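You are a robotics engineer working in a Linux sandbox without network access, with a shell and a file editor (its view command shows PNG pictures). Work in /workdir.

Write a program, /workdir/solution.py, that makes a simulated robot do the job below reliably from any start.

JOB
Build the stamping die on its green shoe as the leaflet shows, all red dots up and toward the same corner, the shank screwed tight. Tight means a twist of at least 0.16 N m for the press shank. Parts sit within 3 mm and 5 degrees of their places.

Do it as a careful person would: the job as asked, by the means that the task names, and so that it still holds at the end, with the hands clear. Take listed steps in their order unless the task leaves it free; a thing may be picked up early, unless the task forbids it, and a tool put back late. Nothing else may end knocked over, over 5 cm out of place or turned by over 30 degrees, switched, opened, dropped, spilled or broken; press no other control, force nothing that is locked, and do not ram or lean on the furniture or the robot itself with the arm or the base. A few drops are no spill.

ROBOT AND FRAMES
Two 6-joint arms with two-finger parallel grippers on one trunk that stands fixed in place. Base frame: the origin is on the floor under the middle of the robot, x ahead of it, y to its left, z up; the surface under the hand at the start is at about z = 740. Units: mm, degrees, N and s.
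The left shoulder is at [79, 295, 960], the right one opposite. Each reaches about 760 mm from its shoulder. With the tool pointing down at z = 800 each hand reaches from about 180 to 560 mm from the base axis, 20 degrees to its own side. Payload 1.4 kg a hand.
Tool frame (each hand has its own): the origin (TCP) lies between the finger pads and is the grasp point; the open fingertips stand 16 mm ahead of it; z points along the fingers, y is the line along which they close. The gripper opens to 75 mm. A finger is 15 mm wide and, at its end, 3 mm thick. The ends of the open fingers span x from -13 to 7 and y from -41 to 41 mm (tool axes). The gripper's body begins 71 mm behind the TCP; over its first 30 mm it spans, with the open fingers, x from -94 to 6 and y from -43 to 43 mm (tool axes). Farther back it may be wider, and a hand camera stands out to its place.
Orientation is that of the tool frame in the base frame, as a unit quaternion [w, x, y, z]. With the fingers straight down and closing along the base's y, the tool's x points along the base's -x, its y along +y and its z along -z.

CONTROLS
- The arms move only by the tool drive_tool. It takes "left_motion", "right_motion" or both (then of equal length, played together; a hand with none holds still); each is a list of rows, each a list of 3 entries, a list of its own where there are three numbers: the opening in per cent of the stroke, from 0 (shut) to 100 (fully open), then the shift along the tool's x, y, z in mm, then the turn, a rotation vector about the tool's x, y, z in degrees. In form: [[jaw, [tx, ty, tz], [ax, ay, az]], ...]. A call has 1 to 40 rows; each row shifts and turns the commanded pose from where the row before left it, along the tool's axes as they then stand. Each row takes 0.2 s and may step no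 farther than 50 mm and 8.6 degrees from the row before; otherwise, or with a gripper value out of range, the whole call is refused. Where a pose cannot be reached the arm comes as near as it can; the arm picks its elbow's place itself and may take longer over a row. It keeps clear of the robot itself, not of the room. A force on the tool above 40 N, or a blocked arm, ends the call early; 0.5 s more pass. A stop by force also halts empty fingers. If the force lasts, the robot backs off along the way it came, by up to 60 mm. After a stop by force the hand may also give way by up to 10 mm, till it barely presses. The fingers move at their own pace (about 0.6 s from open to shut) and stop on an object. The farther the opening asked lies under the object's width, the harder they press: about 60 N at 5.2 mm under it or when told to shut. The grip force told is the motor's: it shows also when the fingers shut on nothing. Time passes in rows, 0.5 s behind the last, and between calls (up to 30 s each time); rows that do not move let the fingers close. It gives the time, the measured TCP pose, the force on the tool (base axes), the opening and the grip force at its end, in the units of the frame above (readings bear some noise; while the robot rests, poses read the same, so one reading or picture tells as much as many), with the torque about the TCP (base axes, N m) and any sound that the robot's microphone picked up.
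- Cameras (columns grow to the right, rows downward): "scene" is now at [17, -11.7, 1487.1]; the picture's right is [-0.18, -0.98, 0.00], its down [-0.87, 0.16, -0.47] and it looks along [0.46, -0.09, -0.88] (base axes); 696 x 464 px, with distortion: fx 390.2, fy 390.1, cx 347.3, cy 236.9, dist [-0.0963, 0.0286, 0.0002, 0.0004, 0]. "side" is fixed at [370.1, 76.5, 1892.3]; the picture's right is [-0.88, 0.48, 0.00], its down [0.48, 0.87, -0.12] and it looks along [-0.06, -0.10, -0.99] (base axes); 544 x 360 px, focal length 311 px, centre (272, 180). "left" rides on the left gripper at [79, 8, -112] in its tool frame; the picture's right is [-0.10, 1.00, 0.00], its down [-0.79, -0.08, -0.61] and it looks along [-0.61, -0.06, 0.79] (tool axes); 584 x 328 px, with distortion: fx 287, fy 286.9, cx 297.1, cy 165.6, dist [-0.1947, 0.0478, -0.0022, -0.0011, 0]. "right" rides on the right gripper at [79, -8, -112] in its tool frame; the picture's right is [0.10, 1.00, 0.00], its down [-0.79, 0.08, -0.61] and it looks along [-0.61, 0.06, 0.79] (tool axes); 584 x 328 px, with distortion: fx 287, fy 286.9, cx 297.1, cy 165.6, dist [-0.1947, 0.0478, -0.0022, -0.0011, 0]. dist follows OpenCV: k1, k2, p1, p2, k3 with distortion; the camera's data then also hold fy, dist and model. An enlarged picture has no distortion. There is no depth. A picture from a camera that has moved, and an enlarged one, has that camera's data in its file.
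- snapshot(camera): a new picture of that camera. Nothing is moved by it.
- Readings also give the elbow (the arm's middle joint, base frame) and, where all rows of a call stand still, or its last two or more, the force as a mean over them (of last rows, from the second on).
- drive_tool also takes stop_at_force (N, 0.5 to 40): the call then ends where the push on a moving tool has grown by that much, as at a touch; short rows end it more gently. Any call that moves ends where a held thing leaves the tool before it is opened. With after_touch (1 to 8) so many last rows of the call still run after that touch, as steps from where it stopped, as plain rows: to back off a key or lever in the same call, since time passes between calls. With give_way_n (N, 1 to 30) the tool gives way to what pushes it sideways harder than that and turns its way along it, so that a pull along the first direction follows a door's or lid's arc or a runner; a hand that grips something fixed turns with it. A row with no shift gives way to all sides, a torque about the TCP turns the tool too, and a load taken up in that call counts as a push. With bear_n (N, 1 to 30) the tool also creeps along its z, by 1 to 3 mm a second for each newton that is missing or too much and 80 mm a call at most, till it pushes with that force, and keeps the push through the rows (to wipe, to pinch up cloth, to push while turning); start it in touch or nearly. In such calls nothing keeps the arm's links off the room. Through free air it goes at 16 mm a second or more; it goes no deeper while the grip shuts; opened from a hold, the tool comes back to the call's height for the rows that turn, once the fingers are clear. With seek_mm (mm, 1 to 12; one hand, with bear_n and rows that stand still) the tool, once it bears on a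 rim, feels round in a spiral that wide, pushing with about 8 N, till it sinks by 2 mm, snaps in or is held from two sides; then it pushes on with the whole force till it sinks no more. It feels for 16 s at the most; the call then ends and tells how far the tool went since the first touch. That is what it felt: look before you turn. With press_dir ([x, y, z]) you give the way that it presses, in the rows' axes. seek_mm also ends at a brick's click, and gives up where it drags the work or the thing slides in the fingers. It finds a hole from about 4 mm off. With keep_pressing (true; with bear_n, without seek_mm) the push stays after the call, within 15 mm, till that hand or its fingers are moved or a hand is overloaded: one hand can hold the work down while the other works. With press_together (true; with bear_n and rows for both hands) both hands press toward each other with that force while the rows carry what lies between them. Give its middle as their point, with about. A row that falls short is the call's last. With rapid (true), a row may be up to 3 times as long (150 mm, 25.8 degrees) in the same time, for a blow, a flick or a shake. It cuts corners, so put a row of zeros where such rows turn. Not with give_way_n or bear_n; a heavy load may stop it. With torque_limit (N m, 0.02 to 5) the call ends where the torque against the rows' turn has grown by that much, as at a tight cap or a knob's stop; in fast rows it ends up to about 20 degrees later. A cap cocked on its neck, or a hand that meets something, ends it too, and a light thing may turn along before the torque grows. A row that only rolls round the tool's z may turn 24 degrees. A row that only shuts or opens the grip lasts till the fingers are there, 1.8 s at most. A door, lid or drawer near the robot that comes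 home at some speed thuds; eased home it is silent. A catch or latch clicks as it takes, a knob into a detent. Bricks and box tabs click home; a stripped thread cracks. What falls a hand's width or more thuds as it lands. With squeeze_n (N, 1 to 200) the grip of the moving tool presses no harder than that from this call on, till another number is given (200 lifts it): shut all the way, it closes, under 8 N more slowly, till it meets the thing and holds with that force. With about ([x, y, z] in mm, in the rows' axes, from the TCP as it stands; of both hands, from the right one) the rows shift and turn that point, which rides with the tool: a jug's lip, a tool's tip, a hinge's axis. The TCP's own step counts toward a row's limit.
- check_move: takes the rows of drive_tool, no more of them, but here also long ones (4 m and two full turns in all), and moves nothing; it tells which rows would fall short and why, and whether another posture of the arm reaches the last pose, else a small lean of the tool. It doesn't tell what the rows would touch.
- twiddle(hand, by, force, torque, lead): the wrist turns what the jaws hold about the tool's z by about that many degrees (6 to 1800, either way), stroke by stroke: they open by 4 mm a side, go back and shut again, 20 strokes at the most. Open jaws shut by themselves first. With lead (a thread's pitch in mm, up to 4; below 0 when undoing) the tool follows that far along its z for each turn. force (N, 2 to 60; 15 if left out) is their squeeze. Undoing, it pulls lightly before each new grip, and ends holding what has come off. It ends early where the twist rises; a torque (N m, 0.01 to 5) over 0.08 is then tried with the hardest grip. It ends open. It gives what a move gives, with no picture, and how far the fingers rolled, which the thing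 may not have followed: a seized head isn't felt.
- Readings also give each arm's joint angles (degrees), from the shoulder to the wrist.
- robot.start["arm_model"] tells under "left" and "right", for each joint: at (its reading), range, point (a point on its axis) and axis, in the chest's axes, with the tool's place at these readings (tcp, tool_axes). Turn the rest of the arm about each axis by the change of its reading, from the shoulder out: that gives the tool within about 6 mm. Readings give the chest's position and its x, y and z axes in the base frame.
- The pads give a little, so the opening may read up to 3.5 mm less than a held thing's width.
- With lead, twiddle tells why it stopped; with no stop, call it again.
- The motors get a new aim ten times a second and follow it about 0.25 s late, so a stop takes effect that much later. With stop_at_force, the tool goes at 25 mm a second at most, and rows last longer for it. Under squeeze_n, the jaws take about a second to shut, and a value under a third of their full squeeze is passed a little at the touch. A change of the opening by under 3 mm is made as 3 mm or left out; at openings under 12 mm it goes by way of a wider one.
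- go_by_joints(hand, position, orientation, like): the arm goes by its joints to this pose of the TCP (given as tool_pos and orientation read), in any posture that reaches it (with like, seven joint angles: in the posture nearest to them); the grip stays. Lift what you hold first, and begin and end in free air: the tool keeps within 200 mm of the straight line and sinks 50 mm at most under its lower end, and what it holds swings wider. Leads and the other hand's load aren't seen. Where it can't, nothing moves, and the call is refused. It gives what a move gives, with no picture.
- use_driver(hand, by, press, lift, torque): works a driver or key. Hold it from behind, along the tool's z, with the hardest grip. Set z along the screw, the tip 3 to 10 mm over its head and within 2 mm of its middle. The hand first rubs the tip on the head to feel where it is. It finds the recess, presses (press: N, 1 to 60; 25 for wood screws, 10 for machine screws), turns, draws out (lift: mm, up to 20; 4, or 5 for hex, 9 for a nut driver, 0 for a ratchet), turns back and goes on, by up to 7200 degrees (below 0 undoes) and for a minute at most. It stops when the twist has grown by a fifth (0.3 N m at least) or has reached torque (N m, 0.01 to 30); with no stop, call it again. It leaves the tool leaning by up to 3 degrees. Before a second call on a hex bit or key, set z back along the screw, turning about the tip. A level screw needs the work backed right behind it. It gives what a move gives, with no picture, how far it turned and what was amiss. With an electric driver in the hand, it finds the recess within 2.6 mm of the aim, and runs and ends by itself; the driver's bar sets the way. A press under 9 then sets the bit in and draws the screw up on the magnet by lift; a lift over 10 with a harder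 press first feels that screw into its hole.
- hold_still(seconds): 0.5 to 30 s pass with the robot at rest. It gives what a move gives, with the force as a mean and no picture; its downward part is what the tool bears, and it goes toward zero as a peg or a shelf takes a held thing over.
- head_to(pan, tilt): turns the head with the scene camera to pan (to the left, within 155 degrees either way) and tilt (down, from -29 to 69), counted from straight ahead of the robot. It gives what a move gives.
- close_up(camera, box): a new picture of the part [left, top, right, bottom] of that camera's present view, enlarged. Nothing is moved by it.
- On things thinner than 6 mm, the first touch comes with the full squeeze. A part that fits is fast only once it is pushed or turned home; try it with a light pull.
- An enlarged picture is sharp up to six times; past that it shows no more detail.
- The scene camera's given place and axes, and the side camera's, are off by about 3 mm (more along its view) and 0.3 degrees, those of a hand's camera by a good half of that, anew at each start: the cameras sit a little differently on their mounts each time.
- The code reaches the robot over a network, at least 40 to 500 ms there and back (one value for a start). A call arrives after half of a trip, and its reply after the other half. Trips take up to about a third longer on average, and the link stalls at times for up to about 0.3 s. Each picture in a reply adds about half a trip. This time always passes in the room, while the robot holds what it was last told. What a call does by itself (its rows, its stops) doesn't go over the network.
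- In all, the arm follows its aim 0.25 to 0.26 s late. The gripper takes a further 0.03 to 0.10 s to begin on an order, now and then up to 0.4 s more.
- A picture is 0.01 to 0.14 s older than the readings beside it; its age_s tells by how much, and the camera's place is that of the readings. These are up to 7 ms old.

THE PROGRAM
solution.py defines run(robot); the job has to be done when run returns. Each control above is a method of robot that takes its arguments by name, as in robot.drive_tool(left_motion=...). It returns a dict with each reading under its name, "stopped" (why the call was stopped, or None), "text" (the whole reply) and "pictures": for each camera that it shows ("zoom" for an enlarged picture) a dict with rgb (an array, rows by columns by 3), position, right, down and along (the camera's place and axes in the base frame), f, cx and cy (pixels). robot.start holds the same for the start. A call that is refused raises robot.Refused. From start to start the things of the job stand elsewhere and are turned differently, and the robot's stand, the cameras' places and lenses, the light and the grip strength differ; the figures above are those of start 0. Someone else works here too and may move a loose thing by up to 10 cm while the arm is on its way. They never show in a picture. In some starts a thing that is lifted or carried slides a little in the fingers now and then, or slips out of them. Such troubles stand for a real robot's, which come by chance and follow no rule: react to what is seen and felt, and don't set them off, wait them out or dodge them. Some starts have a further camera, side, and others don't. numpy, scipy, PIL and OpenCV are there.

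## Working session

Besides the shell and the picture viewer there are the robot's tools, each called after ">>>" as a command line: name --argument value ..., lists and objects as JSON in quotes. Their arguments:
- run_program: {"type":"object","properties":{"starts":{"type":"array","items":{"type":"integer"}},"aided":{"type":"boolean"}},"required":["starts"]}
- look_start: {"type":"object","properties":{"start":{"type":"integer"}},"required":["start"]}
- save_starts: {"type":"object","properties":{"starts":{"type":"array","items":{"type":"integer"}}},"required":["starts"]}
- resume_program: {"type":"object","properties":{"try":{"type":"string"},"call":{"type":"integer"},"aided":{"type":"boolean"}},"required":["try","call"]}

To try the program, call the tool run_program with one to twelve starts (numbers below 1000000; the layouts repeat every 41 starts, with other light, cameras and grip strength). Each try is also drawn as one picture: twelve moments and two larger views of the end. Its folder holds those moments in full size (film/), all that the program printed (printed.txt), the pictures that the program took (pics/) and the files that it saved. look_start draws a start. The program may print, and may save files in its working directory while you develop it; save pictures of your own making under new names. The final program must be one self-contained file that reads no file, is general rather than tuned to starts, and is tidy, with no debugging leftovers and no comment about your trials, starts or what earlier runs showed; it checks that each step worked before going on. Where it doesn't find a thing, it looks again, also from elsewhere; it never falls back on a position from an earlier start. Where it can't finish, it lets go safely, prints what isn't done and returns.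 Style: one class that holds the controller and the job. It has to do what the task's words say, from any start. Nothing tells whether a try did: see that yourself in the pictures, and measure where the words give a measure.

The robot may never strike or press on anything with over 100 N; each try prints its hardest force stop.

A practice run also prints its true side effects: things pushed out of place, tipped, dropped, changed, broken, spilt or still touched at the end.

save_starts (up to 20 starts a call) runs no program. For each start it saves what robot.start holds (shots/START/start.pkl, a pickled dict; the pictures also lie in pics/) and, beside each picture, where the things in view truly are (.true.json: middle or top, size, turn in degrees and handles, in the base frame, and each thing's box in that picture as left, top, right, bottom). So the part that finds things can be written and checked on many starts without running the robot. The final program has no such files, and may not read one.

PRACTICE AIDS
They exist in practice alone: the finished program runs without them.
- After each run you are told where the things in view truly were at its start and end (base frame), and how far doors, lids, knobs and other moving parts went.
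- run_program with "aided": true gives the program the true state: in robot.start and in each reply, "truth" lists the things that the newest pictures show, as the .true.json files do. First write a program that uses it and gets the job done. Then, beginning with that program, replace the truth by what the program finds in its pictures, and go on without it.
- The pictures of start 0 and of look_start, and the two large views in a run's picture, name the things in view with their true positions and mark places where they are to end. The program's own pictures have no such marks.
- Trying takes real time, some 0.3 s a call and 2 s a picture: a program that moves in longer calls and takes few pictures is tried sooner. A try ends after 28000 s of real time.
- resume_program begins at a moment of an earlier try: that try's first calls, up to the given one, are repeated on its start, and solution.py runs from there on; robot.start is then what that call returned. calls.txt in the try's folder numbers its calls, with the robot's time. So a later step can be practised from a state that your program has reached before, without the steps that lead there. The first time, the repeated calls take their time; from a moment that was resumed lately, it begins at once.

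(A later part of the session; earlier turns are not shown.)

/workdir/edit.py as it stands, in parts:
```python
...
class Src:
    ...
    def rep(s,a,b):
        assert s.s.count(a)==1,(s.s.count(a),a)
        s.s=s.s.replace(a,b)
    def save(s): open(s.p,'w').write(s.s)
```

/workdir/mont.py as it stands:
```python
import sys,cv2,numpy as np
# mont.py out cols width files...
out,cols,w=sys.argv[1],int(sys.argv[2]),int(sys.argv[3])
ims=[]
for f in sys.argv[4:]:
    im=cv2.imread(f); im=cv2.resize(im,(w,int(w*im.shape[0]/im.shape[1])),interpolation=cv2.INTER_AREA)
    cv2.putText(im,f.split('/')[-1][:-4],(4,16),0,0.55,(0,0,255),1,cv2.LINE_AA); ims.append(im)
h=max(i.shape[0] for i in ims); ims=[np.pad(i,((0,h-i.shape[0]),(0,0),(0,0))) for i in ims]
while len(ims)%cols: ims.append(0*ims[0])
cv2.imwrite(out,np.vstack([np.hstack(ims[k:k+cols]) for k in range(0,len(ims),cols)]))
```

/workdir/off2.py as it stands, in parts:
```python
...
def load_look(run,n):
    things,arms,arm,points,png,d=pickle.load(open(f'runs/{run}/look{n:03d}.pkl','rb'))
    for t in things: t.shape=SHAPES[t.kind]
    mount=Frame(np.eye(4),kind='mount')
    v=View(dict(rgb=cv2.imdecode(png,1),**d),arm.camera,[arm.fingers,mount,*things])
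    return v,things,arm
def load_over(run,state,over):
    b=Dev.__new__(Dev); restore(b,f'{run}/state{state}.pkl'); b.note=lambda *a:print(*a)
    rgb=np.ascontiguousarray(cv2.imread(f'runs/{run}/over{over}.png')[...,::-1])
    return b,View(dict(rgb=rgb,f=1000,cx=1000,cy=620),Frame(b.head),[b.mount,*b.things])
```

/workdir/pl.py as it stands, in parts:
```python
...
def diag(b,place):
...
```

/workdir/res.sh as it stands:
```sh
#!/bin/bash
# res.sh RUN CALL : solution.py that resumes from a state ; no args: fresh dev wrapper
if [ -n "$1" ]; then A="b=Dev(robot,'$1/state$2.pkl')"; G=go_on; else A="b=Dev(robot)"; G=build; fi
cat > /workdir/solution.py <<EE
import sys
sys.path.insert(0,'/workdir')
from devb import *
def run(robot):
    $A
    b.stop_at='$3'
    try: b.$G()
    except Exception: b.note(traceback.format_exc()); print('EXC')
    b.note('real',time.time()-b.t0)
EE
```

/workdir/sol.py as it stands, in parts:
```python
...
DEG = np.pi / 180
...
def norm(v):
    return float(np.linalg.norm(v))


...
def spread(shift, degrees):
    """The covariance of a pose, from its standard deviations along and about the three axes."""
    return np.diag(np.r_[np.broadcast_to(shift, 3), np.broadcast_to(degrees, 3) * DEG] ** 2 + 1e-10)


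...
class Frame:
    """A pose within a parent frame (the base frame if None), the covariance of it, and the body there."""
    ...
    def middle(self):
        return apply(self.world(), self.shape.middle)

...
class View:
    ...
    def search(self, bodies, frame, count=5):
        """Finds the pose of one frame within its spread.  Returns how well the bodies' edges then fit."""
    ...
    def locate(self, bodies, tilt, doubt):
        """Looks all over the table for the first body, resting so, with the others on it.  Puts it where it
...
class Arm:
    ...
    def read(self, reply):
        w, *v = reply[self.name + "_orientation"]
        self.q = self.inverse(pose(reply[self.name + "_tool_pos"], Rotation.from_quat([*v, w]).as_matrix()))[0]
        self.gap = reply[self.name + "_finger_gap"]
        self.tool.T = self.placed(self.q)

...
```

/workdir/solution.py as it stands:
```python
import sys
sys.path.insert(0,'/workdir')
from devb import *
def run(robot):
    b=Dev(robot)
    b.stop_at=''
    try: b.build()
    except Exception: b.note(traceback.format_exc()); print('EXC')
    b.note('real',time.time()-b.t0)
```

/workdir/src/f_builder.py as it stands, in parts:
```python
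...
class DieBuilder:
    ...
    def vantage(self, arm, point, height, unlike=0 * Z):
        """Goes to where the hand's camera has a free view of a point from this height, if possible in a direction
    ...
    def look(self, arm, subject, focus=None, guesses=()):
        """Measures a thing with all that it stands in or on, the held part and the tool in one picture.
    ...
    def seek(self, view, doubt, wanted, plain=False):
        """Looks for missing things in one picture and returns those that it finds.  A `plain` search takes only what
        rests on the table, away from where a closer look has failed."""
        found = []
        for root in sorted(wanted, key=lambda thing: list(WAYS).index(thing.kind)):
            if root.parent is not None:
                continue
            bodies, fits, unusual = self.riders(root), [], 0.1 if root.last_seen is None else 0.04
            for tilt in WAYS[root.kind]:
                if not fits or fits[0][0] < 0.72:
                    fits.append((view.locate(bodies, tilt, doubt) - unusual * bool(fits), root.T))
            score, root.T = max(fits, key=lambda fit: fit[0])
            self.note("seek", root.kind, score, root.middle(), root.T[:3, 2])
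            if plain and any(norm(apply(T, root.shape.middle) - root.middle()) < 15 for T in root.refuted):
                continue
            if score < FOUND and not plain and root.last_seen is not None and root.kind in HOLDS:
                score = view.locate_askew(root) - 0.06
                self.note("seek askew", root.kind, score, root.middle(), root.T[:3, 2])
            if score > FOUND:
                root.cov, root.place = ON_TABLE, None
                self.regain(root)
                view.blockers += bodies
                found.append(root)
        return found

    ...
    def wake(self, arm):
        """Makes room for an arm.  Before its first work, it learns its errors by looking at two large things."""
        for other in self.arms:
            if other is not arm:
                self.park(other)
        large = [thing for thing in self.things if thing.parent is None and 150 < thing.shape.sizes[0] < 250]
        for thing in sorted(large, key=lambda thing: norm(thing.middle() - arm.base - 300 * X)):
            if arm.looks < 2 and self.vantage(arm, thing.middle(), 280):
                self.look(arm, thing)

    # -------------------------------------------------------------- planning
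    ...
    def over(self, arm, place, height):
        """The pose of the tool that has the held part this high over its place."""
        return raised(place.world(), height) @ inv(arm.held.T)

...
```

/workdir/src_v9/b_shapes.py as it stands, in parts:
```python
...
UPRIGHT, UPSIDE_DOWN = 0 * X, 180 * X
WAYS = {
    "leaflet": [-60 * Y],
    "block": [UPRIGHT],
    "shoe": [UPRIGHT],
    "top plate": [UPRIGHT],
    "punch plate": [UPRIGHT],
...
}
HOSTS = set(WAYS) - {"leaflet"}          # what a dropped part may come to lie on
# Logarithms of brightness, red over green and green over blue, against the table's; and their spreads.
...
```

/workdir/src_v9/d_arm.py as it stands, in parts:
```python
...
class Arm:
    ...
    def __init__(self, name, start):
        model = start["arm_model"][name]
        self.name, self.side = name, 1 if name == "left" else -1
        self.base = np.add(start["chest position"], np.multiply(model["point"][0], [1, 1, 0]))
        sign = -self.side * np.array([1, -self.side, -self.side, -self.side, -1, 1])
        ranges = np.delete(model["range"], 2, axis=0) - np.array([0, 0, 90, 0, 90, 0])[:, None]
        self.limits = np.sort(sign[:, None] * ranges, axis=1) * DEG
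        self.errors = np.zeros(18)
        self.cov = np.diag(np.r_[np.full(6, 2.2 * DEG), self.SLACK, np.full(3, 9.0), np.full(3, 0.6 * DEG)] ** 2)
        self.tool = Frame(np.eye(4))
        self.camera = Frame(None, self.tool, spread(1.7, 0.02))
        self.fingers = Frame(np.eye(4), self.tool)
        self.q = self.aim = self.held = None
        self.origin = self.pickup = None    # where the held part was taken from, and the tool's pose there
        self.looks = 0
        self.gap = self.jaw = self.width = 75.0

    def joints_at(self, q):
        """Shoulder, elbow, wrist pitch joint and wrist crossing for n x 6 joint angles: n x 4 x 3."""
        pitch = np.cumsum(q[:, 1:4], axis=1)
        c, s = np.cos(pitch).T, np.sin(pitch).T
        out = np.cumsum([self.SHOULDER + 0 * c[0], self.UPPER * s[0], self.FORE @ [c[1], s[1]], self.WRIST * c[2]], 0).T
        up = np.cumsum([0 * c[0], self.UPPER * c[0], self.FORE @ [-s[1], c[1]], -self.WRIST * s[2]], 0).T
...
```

View /workdir/v/m166.png

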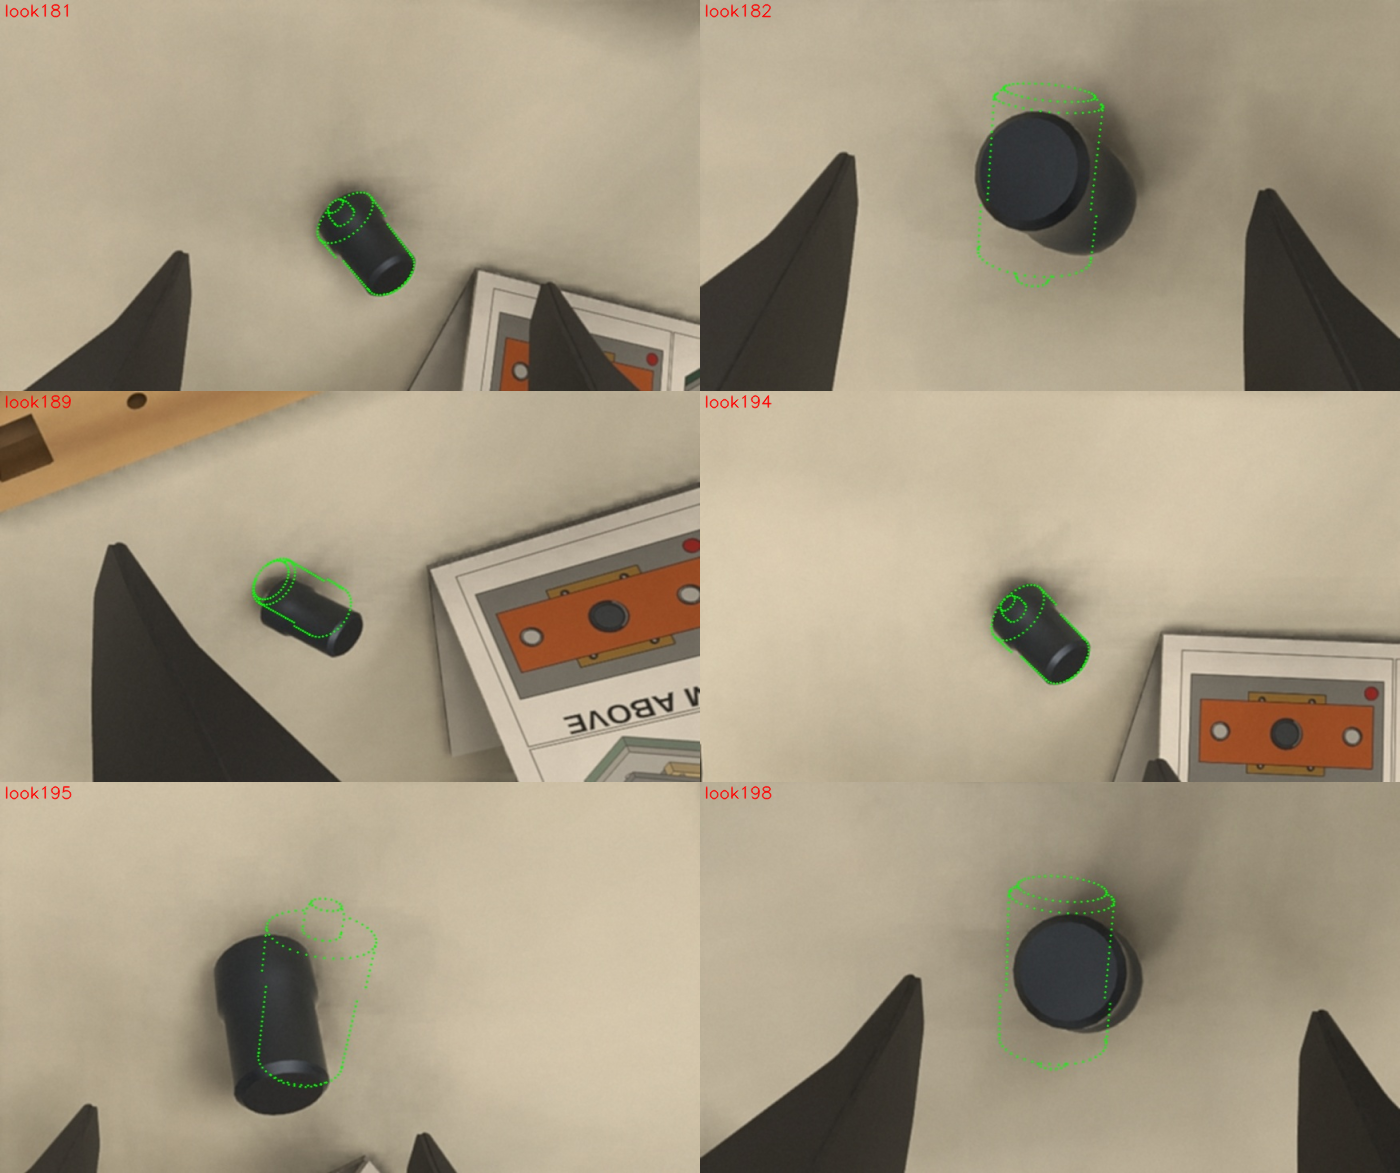

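```bash
cd /workdir; cat off2.py; grep -n "SETBACK\|MARK\|seek\|plan\|look.*punch plate" runs/058_start164/log.txt | sed -n '/MARK punch plate/,/MARK round/p' | cut -c1-190 | head -70
```

```text
from devb import *
import glob,re
def load_look(run,n):
    things,arms,arm,points,png,d=pickle.load(open(f'runs/{run}/look{n:03d}.pkl','rb'))
    for t in things: t.shape=SHAPES[t.kind]
    mount=Frame(np.eye(4),kind='mount')
    v=View(dict(rgb=cv2.imdecode(png,1),**d),arm.camera,[arm.fingers,mount,*things])
    return v,things,arm
def load_over(run,state,over):
    b=Dev.__new__(Dev); restore(b,f'{run}/state{state}.pkl'); b.note=lambda *a:print(*a)
    rgb=np.ascontiguousarray(cv2.imread(f'runs/{run}/over{over}.png')[...,::-1])
    return b,View(dict(rgb=rgb,f=1000,cx=1000,cy=620),Frame(b.head),[b.mount,*b.things])
352: 352.6 MARK punch plate 244
353: 352.6 plan punch plate inf (np.float64(1.1400015918479482), 'left', array([318.84,  86.4 , 740.  ])) None
356: 367.3   look 106 punch plate [0.66 0.66 0.63] f 322 rel [3.10 -38.58 12.29 | 14.62 -1.23 -1.42] 
364: 379.9   look 110 punch plate [0.31 0.31 0.23] f 327 rel [-0.00 -0.03 0.00 | -0.01 0.00 -0.00] FAILED
365: 379.9 SETBACK the punch plate isn't where it was
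366: 379.9 MARK recover 255
368: 384.3 seek punch plate 0.64 [471.85 338.13 746.  ] [0. 0. 1.]
369: 384.3 seek punch plate 0.64 [471.85 338.13 746.  ] [0. 0. 1.]
377: 405.5 seek punch plate 0.54 [457.3  353.47 746.  ] [0. 0. 1.]
378: 405.5 seek askew punch plate 0.62 [462.69 358.1  742.83] [ 0.06 -0.24  0.97]
380: 408.5   look 115 punch plate [0.79 0.79 1.  ] f 382 rel [1.38 14.98 11.53 | 1.61 -1.58 2.34] 
382: 412.4   look 117 punch plate [0.15 0.15 0.  ] f 716 rel [-0.59 -1.63 -0.36 | -0.33 0.11 -0.14] FAILED
383: 412.4 SETBACK the punch plate isn't where it was
384: 412.4 MARK recover 278
386: 418.2 seek punch plate 0.65 [471.88 338.13 746.  ] [0. 0. 1.]
387: 418.2 seek punch plate 0.65 [471.88 338.13 746.  ] [0. 0. 1.]
389: 427.6 seek punch plate 0.34 [434.4  370.23 746.  ] [0. 0. 1.]
390: 427.6 seek askew punch plate 0.44 [429.6  373.02 742.42] [ 0.23 -0.33  0.92]
391: 427.6 seek punch plate 0.65 [471.88 338.13 746.  ] [0. 0. 1.]
392: 427.6 MARK punch plate 290
393: 427.6 plan punch plate inf (np.float64(2.201640167960374), 'left', array([310.38, 125.91, 740.  ])) None
395: 434.3   look 119 punch plate [0.48 0.48 0.2 ] f 404 rel [-0.36 -0.25 -0.25 | -0.05 0.08 -0.03] FAILED
396: 434.3 SETBACK the punch plate isn't where it was
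397: 434.3 MARK recover 292
399: 438.9 seek punch plate 0.54 [471.86 338.12 746.  ] [0. 0. 1.]
400: 438.9 seek punch plate 0.54 [471.86 338.12 746.  ] [0. 0. 1.]
402: 446.6 seek punch plate 0.75 [463.57 359.12 746.  ] [0. 0. 1.]
403: 446.6   look 121 punch plate [0.66 0.66 0.99] f 411 rel [-9.07 11.47 9.09 | -3.00 -2.57 -0.02] 
404: 446.6 MARK punch plate 305
405: 446.6 plan punch plate inf (np.float64(2.371429706236173), 'left', array([302.56, 113.97, 740.  ])) None
407: 452.3   look 122 punch plate [0.25 0.25 0.2 ] f 294 rel [-1.14 0.27 -1.04 | 0.12 0.29 -0.02] FAILED
408: 452.3 SETBACK the punch plate isn't where it was
409: 452.3 MARK recover 307
411: 456.9 seek punch plate 0.54 [471.85 338.12 746.  ] [0. 0. 1.]
412: 456.9 seek punch plate 0.54 [471.85 338.12 746.  ] [0. 0. 1.]
414: 466.2 seek punch plate 0.74 [478.4  357.58 746.  ] [0. 0. 1.]
415: 466.2   look 124 punch plate [0.61 0.61 0.99] f 450 rel [0.83 19.43 -6.90 | -5.02 0.06 -0.10] 
416: 466.2 MARK punch plate 320
417: 466.2 plan punch plate inf (np.float64(3.9728897245564863), 'left', array([327.95, 127.6 , 740.  ])) None
419: 472.9   look 125 punch plate [0.5  0.5  0.92] f 354 rel [-3.47 18.09 2.36 | 2.08 -0.80 -2.13] 
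421: 475.2   look 126 punch plate [0.5  0.5  0.35] f 404 rel [-0.64 -0.09 -0.28 | 0.07 0.17 0.05] FAILED
422: 475.2 SETBACK the punch plate isn't where it was
423: 475.2 MARK recover 324
425: 480.0 seek punch plate 0.54 [471.87 338.14 746.  ] [0. 0. 1.]
426: 480.0 seek punch plate 0.54 [471.87 338.14 746.  ] [0. 0. 1.]
428: 490.4 seek punch plate 0.71 [460.57 359.56 746.  ] [0. 0. 1.]
429: 490.4   look 128 punch plate [0.44 0.44 0.34] f 479 rel [-0.38 -0.09 0.04 | 0.03 0.10 0.00] FAILED
430: 490.4 seek punch plate 0.54 [471.87 338.14 746.  ] [0. 0. 1.]
431: 490.4 seek askew punch plate 0.70 [465.81 333.38 756.3 ] [0.02 0.   1.  ]
433: 510.6   look 130 punch plate [0.74 0.74 0.99] f 524 rel [-6.93 -3.22 -10.46 | -1.86 -2.39 2.91] 
435: 516.1   look 131 punch plate [0.83 0.83 0.95] f 660 rel [-2.97 -6.87 -2.38 | 1.46 2.39 -2.12] 
436: 516.1 MARK punch plate 342
437: 516.1 plan punch plate inf None (np.float64(inf), 'right', array([-34.64, -20.  ,   0.  ]))
439: 520.8   look 132 punch plate [0.83 0.83 0.96] f 670 rel [0.10 -0.08 0.79 | 0.33 0.01 -0.27] 
440: 520.8 SETBACK the punch plate can't be reached
441: 520.8 MARK recover 344
443: 525.5 MARK punch plate 354
444: 525.5 plan punch plate inf (np.float64(4.157211632371613), 'left', array([300.43, 139.21, 740.  ])) None
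446: 534.7   look 133 punch plate [0.76 0.76 0.94] f 311 rel [-4.11 12.88 -3.29 | -5.42 -0.09 3.66] 
448: 536.7   look 134 punch plate [0.74 0.74 0.85] f 294 rel [-2.40 1.06 -3.52 | -1.32 -0.05 0.21] 
450: 538.1   look 135 punch plate [0.7  0.7  0.86] f 299 rel [0.23 -0.17 -0.80 | -0.45 0.05 -0.07] 
452: 540.0   look 136 punch plate [0.7  0.7  0.81] f 283 rel [-0.93 1.35 -0.11 | -0.05 0.17 0.04] 
454: 541.2   look 137 punch plate [0.69 0.69 0.79] f 280 rel [-0.23 0.31 -0.69 | -0.31 -0.07 -0.03] 
467: 558.1   look 140 punch plate [0.74 0.74 0.93] f 297 rel [0.21 -2.06 8.52 | -1.22 -1.87 0.39] 
468: 558.1 MARK punch plate 377
469: 558.1 plan punch plate 0.57 None None
472: 570.4   look 141 punch plate [0.85 0.85 0.92] f 333 rel [5.48 2.59 -0.59 | 0.09 -0.41 -3.50] 
474: 572.2   look 142 punch plate [0.85 0.85 0.92] f 308 rel [1.93 0.85 -0.11 | 0.07 -0.05 -0.24] 
476: 573.4   look 143 punch plate [0.85 0.85 0.91] f 308 rel [0.11 -0.25 -0.37 | -0.07 -0.04 -0.02] 
478: 575.2   look 144 punch plate [0.85 0.85 0.85] f 282 rel [-0.67 0.31 -0.34 | -0.09 0.06 0.16] 
```

```bash
cd /workdir; R=runs/058_start164; sed -n 352,366p $R/log.txt | cut -c1-170; python3 mont.py v/m164.png 3 520 $R/look10[6-9].jpg $R/look110.jpg $R/look115.jpg $R/look119.jpg $R/look121.jpg $R/look133.jpg
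```

```text
 352.6 MARK punch plate 244
 352.6 plan punch plate inf (np.float64(1.1400015918479482), 'left', array([318.84,  86.4 , 740.  ])) None
 361.8    . r 25 miss [-1.06 -0.03 -0.01 | 0.45 0.23 -0.14] F [-0.1, -1.1, 0.4] Tz 0.01 gap 34.70 0.00 
 367.3    . l 24 miss [-0.54 0.88 0.70 | 0.10 -0.06 0.25] F [-1.6, 0.0, -0.7] Tz -0.03 gap 75.10 0.00 
 367.3   look 106 punch plate [0.66 0.66 0.63] f 322 rel [3.10 -38.58 12.29 | 14.62 -1.23 -1.42] 
 369.9    . l 8 miss [0.21 -0.26 1.09 | 0.13 -0.22 -0.21] F [-0.6, -0.3, -0.3] Tz -0.01 gap 75.10 0.20 
 369.9   look 107 top plate [0.49 0.49 0.83] f 424 rel [-0.31 0.27 -0.13 | 0.13 0.17 -0.00] FAILED
 372.6    . l 8 miss [-0.66 1.33 0.50 | -0.08 0.20 0.00] F [0.7, -1.3, -0.6] Tz 0.03 gap 75.10 0.00 
 372.6   look 108 shoe [0.36 0.36 0.08] f 404 rel [-0.22 0.05 -0.02 | 0.02 0.10 -0.01] FAILED
 375.8    . l 10 miss [-0.43 0.02 -0.45 | 0.12 0.17 -0.32] F [-0.2, 1.0, -0.5] Tz -0.04 gap 75.10 0.10 
 375.8   look 109 block [0.28 0.28 0.15] f 483 rel [0.07 -0.06 0.01 | -0.02 -0.04 -0.03] FAILED
 379.9    . l 16 miss [-0.23 -2.42 0.84 | -0.19 -0.38 0.28] F [0.6, 0.2, 0.5] Tz 0.00 gap 75.10 0.00 
 379.9   look 110 punch plate [0.31 0.31 0.23] f 327 rel [-0.00 -0.03 0.00 | -0.01 0.00 -0.00] FAILED
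 379.9 SETBACK the punch plate isn't where it was
 379.9 MARK recover 255
```

View /workdir/v/m164.png

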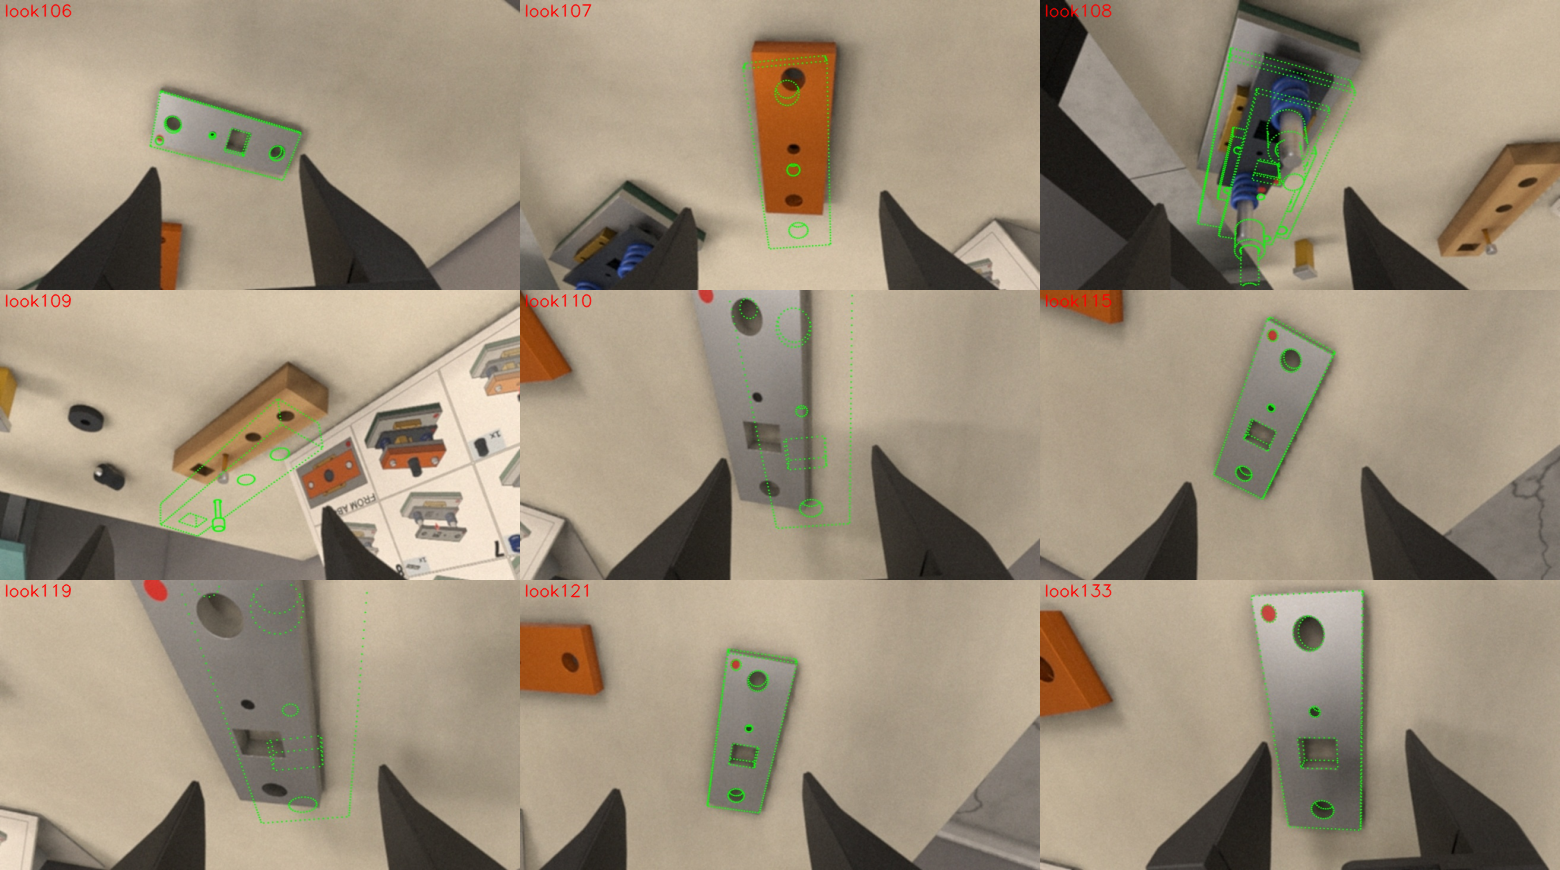

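```bash
cd /workdir; cat > t_cal.py <<'E'
import glob,re,collections
import numpy as np
rows=[]
for f in sorted(glob.glob('runs/0[345]*_start*/log.txt')):
    L=open(f).read().split('\n')
    if not L or 'MARK recover 3' not in L[0]: continue
    hand=None; seen={'l':[],'r':[]}
    for l in L:
        m=re.match(r' *[\d.]+    \. (\w) ',l)
        if m: hand=m.group(1)
        m=re.search(r'look \d+ (\D+) \[ *([\d.]+).*rel \[(.*)\|(.*)\] ?(FAILED)?',l)
        if m and len(seen[hand])<5:
            seen[hand].append((m.group(1),float(m.group(2)),np.linalg.norm(np.array(m.group(3).split(),float)),np.linalg.norm(np.array(m.group(4).split(),float)),bool(m.group(5))))
    for h,s in seen.items():
        if len(s)==5: rows.append((f.split('/')[1],h,s))
print(len(rows))
fit=collections.defaultdict(list); nxt=collections.defaultdict(list)
for r,h,s in rows:
    fit[s[0][0]].append(s[0][1]); nxt[s[0][0]].append(s[1][3])
    if any(x[4] for x in s) or s[0][1]<0.7 or s[0][3]>10 or s[1][3]>4.5 or s[2][3]>3.5: print(r,h,' '.join(f'{k}:{a:.2f}/{b:.0f}/{c:.1f}{"F"*d}' for k,a,b,c,d in s))
for k in fit: print(k,len(fit[k]),np.round(np.percentile(fit[k],[0,10,50]),2),np.round(np.percentile(nxt[k],[50,90,100]),1))
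E
python3 t_cal.py
```

```text
212
031_start54 r block:0.80/6/3.2 shoe:0.79/6/1.6 spring:0.74/1/0.4 insert:0.00/0/0.0F insert:0.73/7/2.0
033_start43 l punch plate:0.81/17/4.1 stripper:0.87/12/4.5 stripper:0.81/9/1.3 stripper:0.74/1/0.1 stripper:0.75/0/0.2
033_start84 l punch plate:0.80/16/4.3 stripper:0.86/12/5.0 stripper:0.78/9/1.5 stripper:0.73/1/0.4 stripper:0.70/0/0.2
033_start89 l punch plate:0.79/20/5.7 stripper:0.89/4/5.0 stripper:0.76/4/2.4 stripper:0.79/2/0.3 stripper:0.74/0/0.1
036_start85 l top plate:0.82/13/6.3 shoe:0.70/1/5.5 top plate:0.91/6/0.9 top plate:0.91/0/0.2 top plate:0.88/1/0.0
036_start91 l punch plate:0.77/19/6.2 top plate:0.91/13/6.4 punch plate:0.87/11/3.2 punch plate:0.87/1/0.5 punch plate:0.87/1/0.2
039_start85 r shoe:0.84/4/3.4 block:0.80/4/2.0 insert:0.86/3/1.0 insert:0.13/0/0.1F insert:0.87/1/0.9
043_start123 l punch plate:0.69/2/2.5 top plate:0.97/2/0.7 punch plate:0.70/4/0.3 punch plate:0.72/1/0.3 punch plate:0.70/1/0.2
043_start130 l punch plate:0.77/17/6.2 stripper:0.85/7/6.4 stripper:0.78/5/3.0 stripper:0.76/1/0.5 stripper:0.72/1/0.3
047_start62 r spring:0.38/0/0.0F spring:0.46/0/0.0F spring:0.41/0/0.0F spring:0.51/6/3.5 spring:0.74/9/1.0
048_start62 r spring:0.39/0/0.0F spring:0.45/0/0.0F spring:0.48/0/0.0F spring:0.50/23/4.8 spring:0.41/0/0.1F
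049_start62 r spring:0.36/0/0.0F spring:0.77/2/1.3 spring:0.76/7/0.7 spring:0.73/1/0.1 spring:0.68/1/0.3
050_start47 l punch plate:0.83/21/5.8 stripper:0.86/8/3.3 guide:0.00/0/0.1F punch plate:0.86/5/0.9 punch plate:0.85/1/0.1
050_start67 l punch plate:0.67/3/2.0 top plate:0.92/4/0.5 punch plate:0.69/2/0.5 punch plate:0.72/1/0.1 punch plate:0.69/1/0.2
050_start94 l stripper:0.91/12/1.7 punch plate:0.77/3/1.5 stripper:0.25/0/0.0F stripper:0.85/6/0.9 stripper:0.85/1/0.3
051_start126 l top plate:0.80/12/6.5 shoe:0.74/10/4.7 top plate:0.90/3/1.3 top plate:0.90/1/0.1 top plate:0.90/0/0.2
051_start48 l punch plate:0.81/18/5.5 stripper:0.89/5/4.6 stripper:0.79/6/2.3 stripper:0.80/1/0.1 stripper:0.76/1/0.2
051_start59 l stripper:0.76/7/3.2 punch plate:0.78/8/2.0 insert:0.13/0/0.0F insert:0.84/7/1.8 insert:0.85/2/0.2
051_start98 l punch plate:0.81/10/7.1 top plate:0.94/8/4.3 punch plate:0.79/4/3.7 punch plate:0.79/1/0.1 punch plate:0.81/1/0.1
053_start109 l punch plate:0.82/10/1.6 stripper:0.92/7/0.8 stripper:0.26/0/0.0F stripper:0.88/2/1.2 stripper:0.88/1/0.3
053_start132 l punch plate:0.75/19/6.5 top plate:0.86/14/6.5 punch plate:0.84/10/3.4 punch plate:0.83/2/0.4 punch plate:0.83/1/0.3
055_start143 l punch plate:0.81/14/8.8 stripper:0.86/9/4.8 insert:0.87/9/2.1 insert:0.86/1/0.4 insert:0.85/1/0.2
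058_start124 l punch plate:0.81/16/7.7 top plate:0.89/11/3.2 punch plate:0.85/8/3.7 punch plate:0.86/1/0.4 punch plate:0.87/1/0.1
058_start164 l punch plate:0.66/41/14.7 top plate:0.49/0/0.2F shoe:0.36/0/0.1F block:0.28/0/0.1F punch plate:0.31/0/0.0F
058_start168 r shoe:0.80/5/6.6 punch plate:0.77/4/2.9 insert:0.20/0/0.0F insert:0.83/4/2.4 insert:0.85/1/0.3
punch plate 66 [0.66 0.74 0.81] [2.3 4.6 6.5]
block 25 [0.71 0.73 0.8 ] [1.  1.6 2. ]
shoe 87 [0.73 0.77 0.81] [1.1 1.8 3. ]
stripper 27 [0.76 0.78 0.87] [1.9 2.4 2.7]
top plate 4 [0.8  0.8  0.82] [4.5 5.2 5.5]
spring 3 [0.36 0.36 0.38] [0.  1.1 1.3]
```

```bash
cd /workdir; python3 - <<'E'
from edit import Src
s=Src('src/d_arm.py')
s.rep('''        self.errors = np.zeros(18)
        self.cov = np.diag(np.r_[np.full(6, 2.2 * DEG), self.SLACK, np.full(3, 9.0), np.full(3, 0.6 * DEG)] ** 2)
''','''        self.forget()
''')
s.rep('''        self.looks = 0
        self.gap = self.jaw = self.width = 75.0
''','''        self.gap = self.jaw = self.width = 75.0

    def forget(self):
        """Starts the estimate of the errors afresh."""
        self.errors, self.looks = np.zeros(18), 0
        self.cov = np.diag(np.r_[np.full(6, 2.2 * DEG), self.SLACK, np.full(3, 9.0), np.full(3, 0.6 * DEG)] ** 2)
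''')
s.save()
s=Src('src/f_builder.py')
s.rep('''        """Makes room for an arm.  Before its first work, it learns its errors by looking at two large things."""
''','''        """Makes room for an arm.  Before its first work, it learns its errors by looking at large things, till two
        looks in a row agree."""
''')
s.rep('''        for thing in sorted(large, key=lambda thing: norm(thing.middle() - arm.base - 300 * X)):
            if arm.looks < 2 and self.vantage(arm, thing.middle(), 280):
                self.look(arm, thing)
''','''        for thing in 2 * sorted(large, key=lambda thing: norm(thing.middle() - arm.base - 300 * X)):
            if arm.looks < 2 and self.vantage(arm, thing.middle(), 280) and not self.look(arm, thing):
                arm.forget()
''')
s.rep('''            for tilt in WAYS[root.kind]:
                if not fits''','''            for tilt in WAYS[root.kind] + ([] if root.last_seen is None else CHANCE_WAYS.get(root.kind, [])):
                if not fits''')
s.save()
s=Src('src/b_shapes.py')
s.rep('''HOSTS = set(WAYS)''','''# The further ways in which a dropped part may come to rest, though it is never set down so.
CHANCE_WAYS = {"shank": [34.5 * X, UPRIGHT], "insert": [90 * Y, -90 * Y], "guide": [90 * Y]}
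HOSTS = set(WAYS)''')
s.save()
E
python3 build.py
cat > t_166.py <<'E'
from off2 import *
import time
run='058_start166'
def test(v,root):
    v.blockers=[b for b in v.blockers if b.kind!='shank']
    for tilt in WAYS['shank']+CHANCE_WAYS['shank']:
        sc=v.locate([root],tilt,doubt); print('   ',tilt,round(sc,2),root.middle(),root.T[:3,2])
b,v=load_over(run,480,480+0) if 0 else (None,None)
import glob
print(sorted(glob.glob(f'runs/{run}/over4*.png')))
root=Frame(np.eye(4),kind='shank')
ov=sorted(int(re.findall(r'over(\d+)',f)[0]) for f in glob.glob(f'runs/{run}/over*.png'))
o=[x for x in ov if x>480][0]
b,v=load_over(run,480,o); doubt=0; print('overview'); test(v,root)
doubt=spread((2,2,6),(1.5,1.5,0))
for n in (180,183,188,190,193,196):
    v,things,arm=load_look(run,n); print(n); test(v,root)
E
OMP_NUM_THREADS=1 python3 t_166.py
```

```text
2192 lines
['runs/058_start166/over431.png', 'runs/058_start166/over491.png']
overview
    [92.8  0.   0. ] 0.52 [ 575.73 -450.37  753.75] [ 0.99  0.09 -0.05]
    [180.   0.   0.] 0.27 [ 573.88 -438.28  763.5 ] [-0. -0. -1.]
    [34.5  0.   0. ] 0.74 [ 573.54 -445.3   761.53] [-0.    0.57  0.82]
    [0. 0. 0.] 0.36 [ 569.71 -433.02  763.5 ] [0. 0. 1.]
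180
    [92.8  0.   0. ] 0.58 [ 570.   -446.23  753.75] [ 0.67  0.74 -0.05]
    [180.   0.   0.] 0.24 [ 593.53 -373.84  763.5 ] [ 0. -0. -1.]
    [34.5  0.   0. ] 0.77 [ 576.31 -445.12  761.53] [0.   0.57 0.82]
    [0. 0. 0.] 0.25 [ 563.23 -442.32  763.5 ] [0. 0. 1.]
183
    [92.8  0.   0. ] 0.55 [ 575.1  -443.64  753.75] [ 0.62  0.78 -0.05]
    [180.   0.   0.] 0.25 [ 589.82 -362.23  763.5 ] [ 0. -0. -1.]
    [34.5  0.   0. ] 0.77 [ 576.11 -443.73  761.53] [0.07 0.56 0.82]
    [0. 0. 0.] 0.27 [ 564.73 -440.08  763.5 ] [0. 0. 1.]
188
    [92.8  0.   0. ] 0.55 [ 569.51 -442.14  753.75] [-0.82 -0.56 -0.05]
    [180.   0.   0.] 0.29 [ 568.61 -453.42  763.5 ] [-0. -0. -1.]
    [34.5  0.   0. ] 0.62 [ 575.76 -442.99  761.53] [-0.    0.57  0.82]
    [0. 0. 0.] 0.25 [ 561.65 -450.74  763.5 ] [0. 0. 1.]
190
    [92.8  0.   0. ] 0.52 [ 577.44 -439.96  753.75] [-0.78 -0.62 -0.05]
    [180.   0.   0.] 0.21 [ 346.76 -316.4   763.5 ] [-0. -0. -1.]
    [34.5  0.   0. ] 0.67 [ 578.09 -443.45  761.53] [0.   0.57 0.82]
    [0. 0. 0.] 0.23 [ 347.56 -315.08  763.5 ] [0. 0. 1.]
193
    [92.8  0.   0. ] 0.57 [ 577.34 -443.67  753.75] [ 0.68  0.73 -0.05]
    [180.   0.   0.] 0.27 [ 594.33 -359.34  763.5 ] [ 0. -0. -1.]
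    [34.5  0.   0. ] 0.77 [ 579.63 -443.45  761.53] [-0.06  0.56  0.82]
    [0. 0. 0.] 0.28 [ 566.89 -438.37  763.5 ] [0. 0. 1.]
196
    [92.8  0.   0. ] 0.56 [ 568.7  -445.26  753.75] [ 0.71  0.71 -0.05]
    [180.   0.   0.] 0.25 [ 573.9  -440.29  763.5 ] [ 0. -0. -1.]
    [34.5  0.   0. ] 0.75 [ 575.84 -444.16  761.53] [-0.05  0.56  0.82]
    [0. 0. 0.] 0.25 [ 556.66 -442.74  763.5 ] [0. 0. 1.]
```

```bash
cd /workdir; ./res.sh 058_start166 480
```

```text
(no output)
```

>>> resume_program --try "058_start166" --call 480

```text
start 166: the program ran to its end; ended at 1067 s after 181 calls; force stops 0; side effects: none; picture: runs/059_start166/film.png
truly, at the start (base frame, mm): die shoe middle [283.0, -262.0, 756.0], turned -3.0 degrees; die insert middle [455.0, 19.0, 750.0], turned 57.0 degrees; guide pillar middle [405.0, -393.0, 802.0], turned -88.0 degrees; strip guide middle [456.0, -170.0, 747.0], turned -47.0 degrees; die spring middle [419.0, -252.0, 756.0], turned 98.0 degrees; guide pillar middle [407.0, -443.0, 802.0], turned -88.0 degrees; strip guide middle [488.0, -255.0, 747.0], turned -153.0 degrees; die spring middle [272.0, -590.0, 756.0], turned 138.0 degrees; stripper plate middle [226.0, 124.0, 744.0], turned -86.0 degrees; punch plate middle [348.0, 217.0, 746.0], turned -79.0 degrees; round punch middle [410.0, -493.0, 775.0], turned -88.0 degrees; square punch middle [541.0, -627.0, 769.0], turned -87.0 degrees; top plate middle [305.0, -92.0, 749.0], turned 29.0 degrees; press shank middle [577.0, -455.0, 753.0], turned 38.0 degrees; tool block middle [409.0, -468.0, 755.0], turned -88.0 degrees; shank rest middle [330.0, -540.0, 745.0], turned -90.0 degrees
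truly, at the end (base frame, mm): die shoe middle [283.0, -262.0, 756.0], turned -3.0 degrees; die insert middle [283.0, -262.0, 764.0], turned -3.0 degrees; guide pillar middle [341.0, -265.0, 802.0], turned 12.0 degrees; strip guide middle [285.0, -233.0, 771.0], turned -3.0 degrees; die spring middle [341.0, -266.0, 802.0], turned 141.0 degrees; guide pillar middle [225.0, -258.0, 802.0], turned 62.0 degrees; strip guide middle [282.0, -290.0, 771.0], turned 177.0 degrees; die spring middle [225.0, -258.0, 802.0], turned -150.0 degrees; stripper plate middle [283.0, -261.0, 782.0], turned -3.0 degrees; punch plate middle [283.0, -261.0, 824.0], turned -4.0 degrees; round punch middle [268.0, -260.0, 810.0], turned -109.0 degrees; square punch middle [295.0, -262.0, 810.0], turned -4.0 degrees; top plate middle [284.0, -261.0, 839.0], turned -4.0 degrees; press shank middle [284.0, -261.0, 865.0], turned -128.0 degrees; shank rest middle [330.0, -541.0, 745.0], turned -90.0 degrees; tool block middle [408.0, -468.0, 755.0], turned -88.0 degrees
The die is built.
```

```bash
cd /workdir; ./res.sh 058_start164 244 "round punch"
```

```text
(no output)
```

>>> resume_program --try "058_start164" --call 244

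```text
start 164: the program ran to its end; ended at 433 s after 50 calls; force stops 0; side effects: none; picture: runs/060_start164/film.png
truly, at the start (base frame, mm): die shoe middle [306.0, -85.0, 756.0], turned 54.0 degrees; die insert middle [354.0, 97.0, 750.0], turned 30.0 degrees; guide pillar middle [561.0, -239.0, 802.0], turned -103.0 degrees; strip guide middle [252.0, 52.0, 747.0], turned 18.0 degrees; die spring middle [451.0, -140.0, 756.0], turned 105.0 degrees; guide pillar middle [550.0, -288.0, 802.0], turned -103.0 degrees; strip guide middle [446.0, -66.0, 747.0], turned 59.0 degrees; die spring middle [389.0, -240.0, 756.0], turned 155.0 degrees; stripper plate middle [265.0, 204.0, 744.0], turned 96.0 degrees; punch plate middle [475.0, 334.0, 746.0], turned 6.0 degrees; round punch middle [539.0, -337.0, 775.0], turned -103.0 degrees; square punch middle [292.0, -362.0, 769.0], turned -162.0 degrees; top plate middle [463.0, 106.0, 749.0], turned -76.0 degrees; press shank middle [427.0, -509.0, 753.0], turned -123.0 degrees; shank rest middle [380.0, -390.0, 745.0], turned -90.0 degrees; tool block middle [544.0, -312.0, 755.0], turned -103.0 degrees
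truly, at the end (base frame, mm): die shoe middle [306.0, -85.0, 756.0], turned 54.0 degrees; die insert middle [307.0, -86.0, 764.0], turned 54.0 degrees; guide pillar middle [340.0, -38.0, 802.0], turned 145.0 degrees; strip guide middle [282.0, -68.0, 771.0], turned 54.0 degrees; die spring middle [273.0, -132.0, 802.0], turned 160.0 degrees; guide pillar middle [273.0, -133.0, 802.0], turned 129.0 degrees; strip guide middle [330.0, -102.0, 771.0], turned 55.0 degrees; die spring middle [340.0, -38.0, 802.0], turned -151.0 degrees; stripper plate middle [307.0, -85.0, 782.0], turned 54.0 degrees; punch plate middle [307.0, -86.0, 824.0], turned 55.0 degrees; round punch middle [539.0, -337.0, 775.0], turned -102.0 degrees; square punch middle [292.0, -362.0, 769.0], turned -162.0 degrees; top plate middle [463.0, 106.0, 749.0], turned -76.0 degrees; press shank middle [427.0, -509.0, 753.0], turned -123.0 degrees; shank rest middle [380.0, -390.0, 745.0], turned -90.0 degrees; tool block middle [544.0, -312.0, 755.0], turned -102.0 degrees
EXC
```

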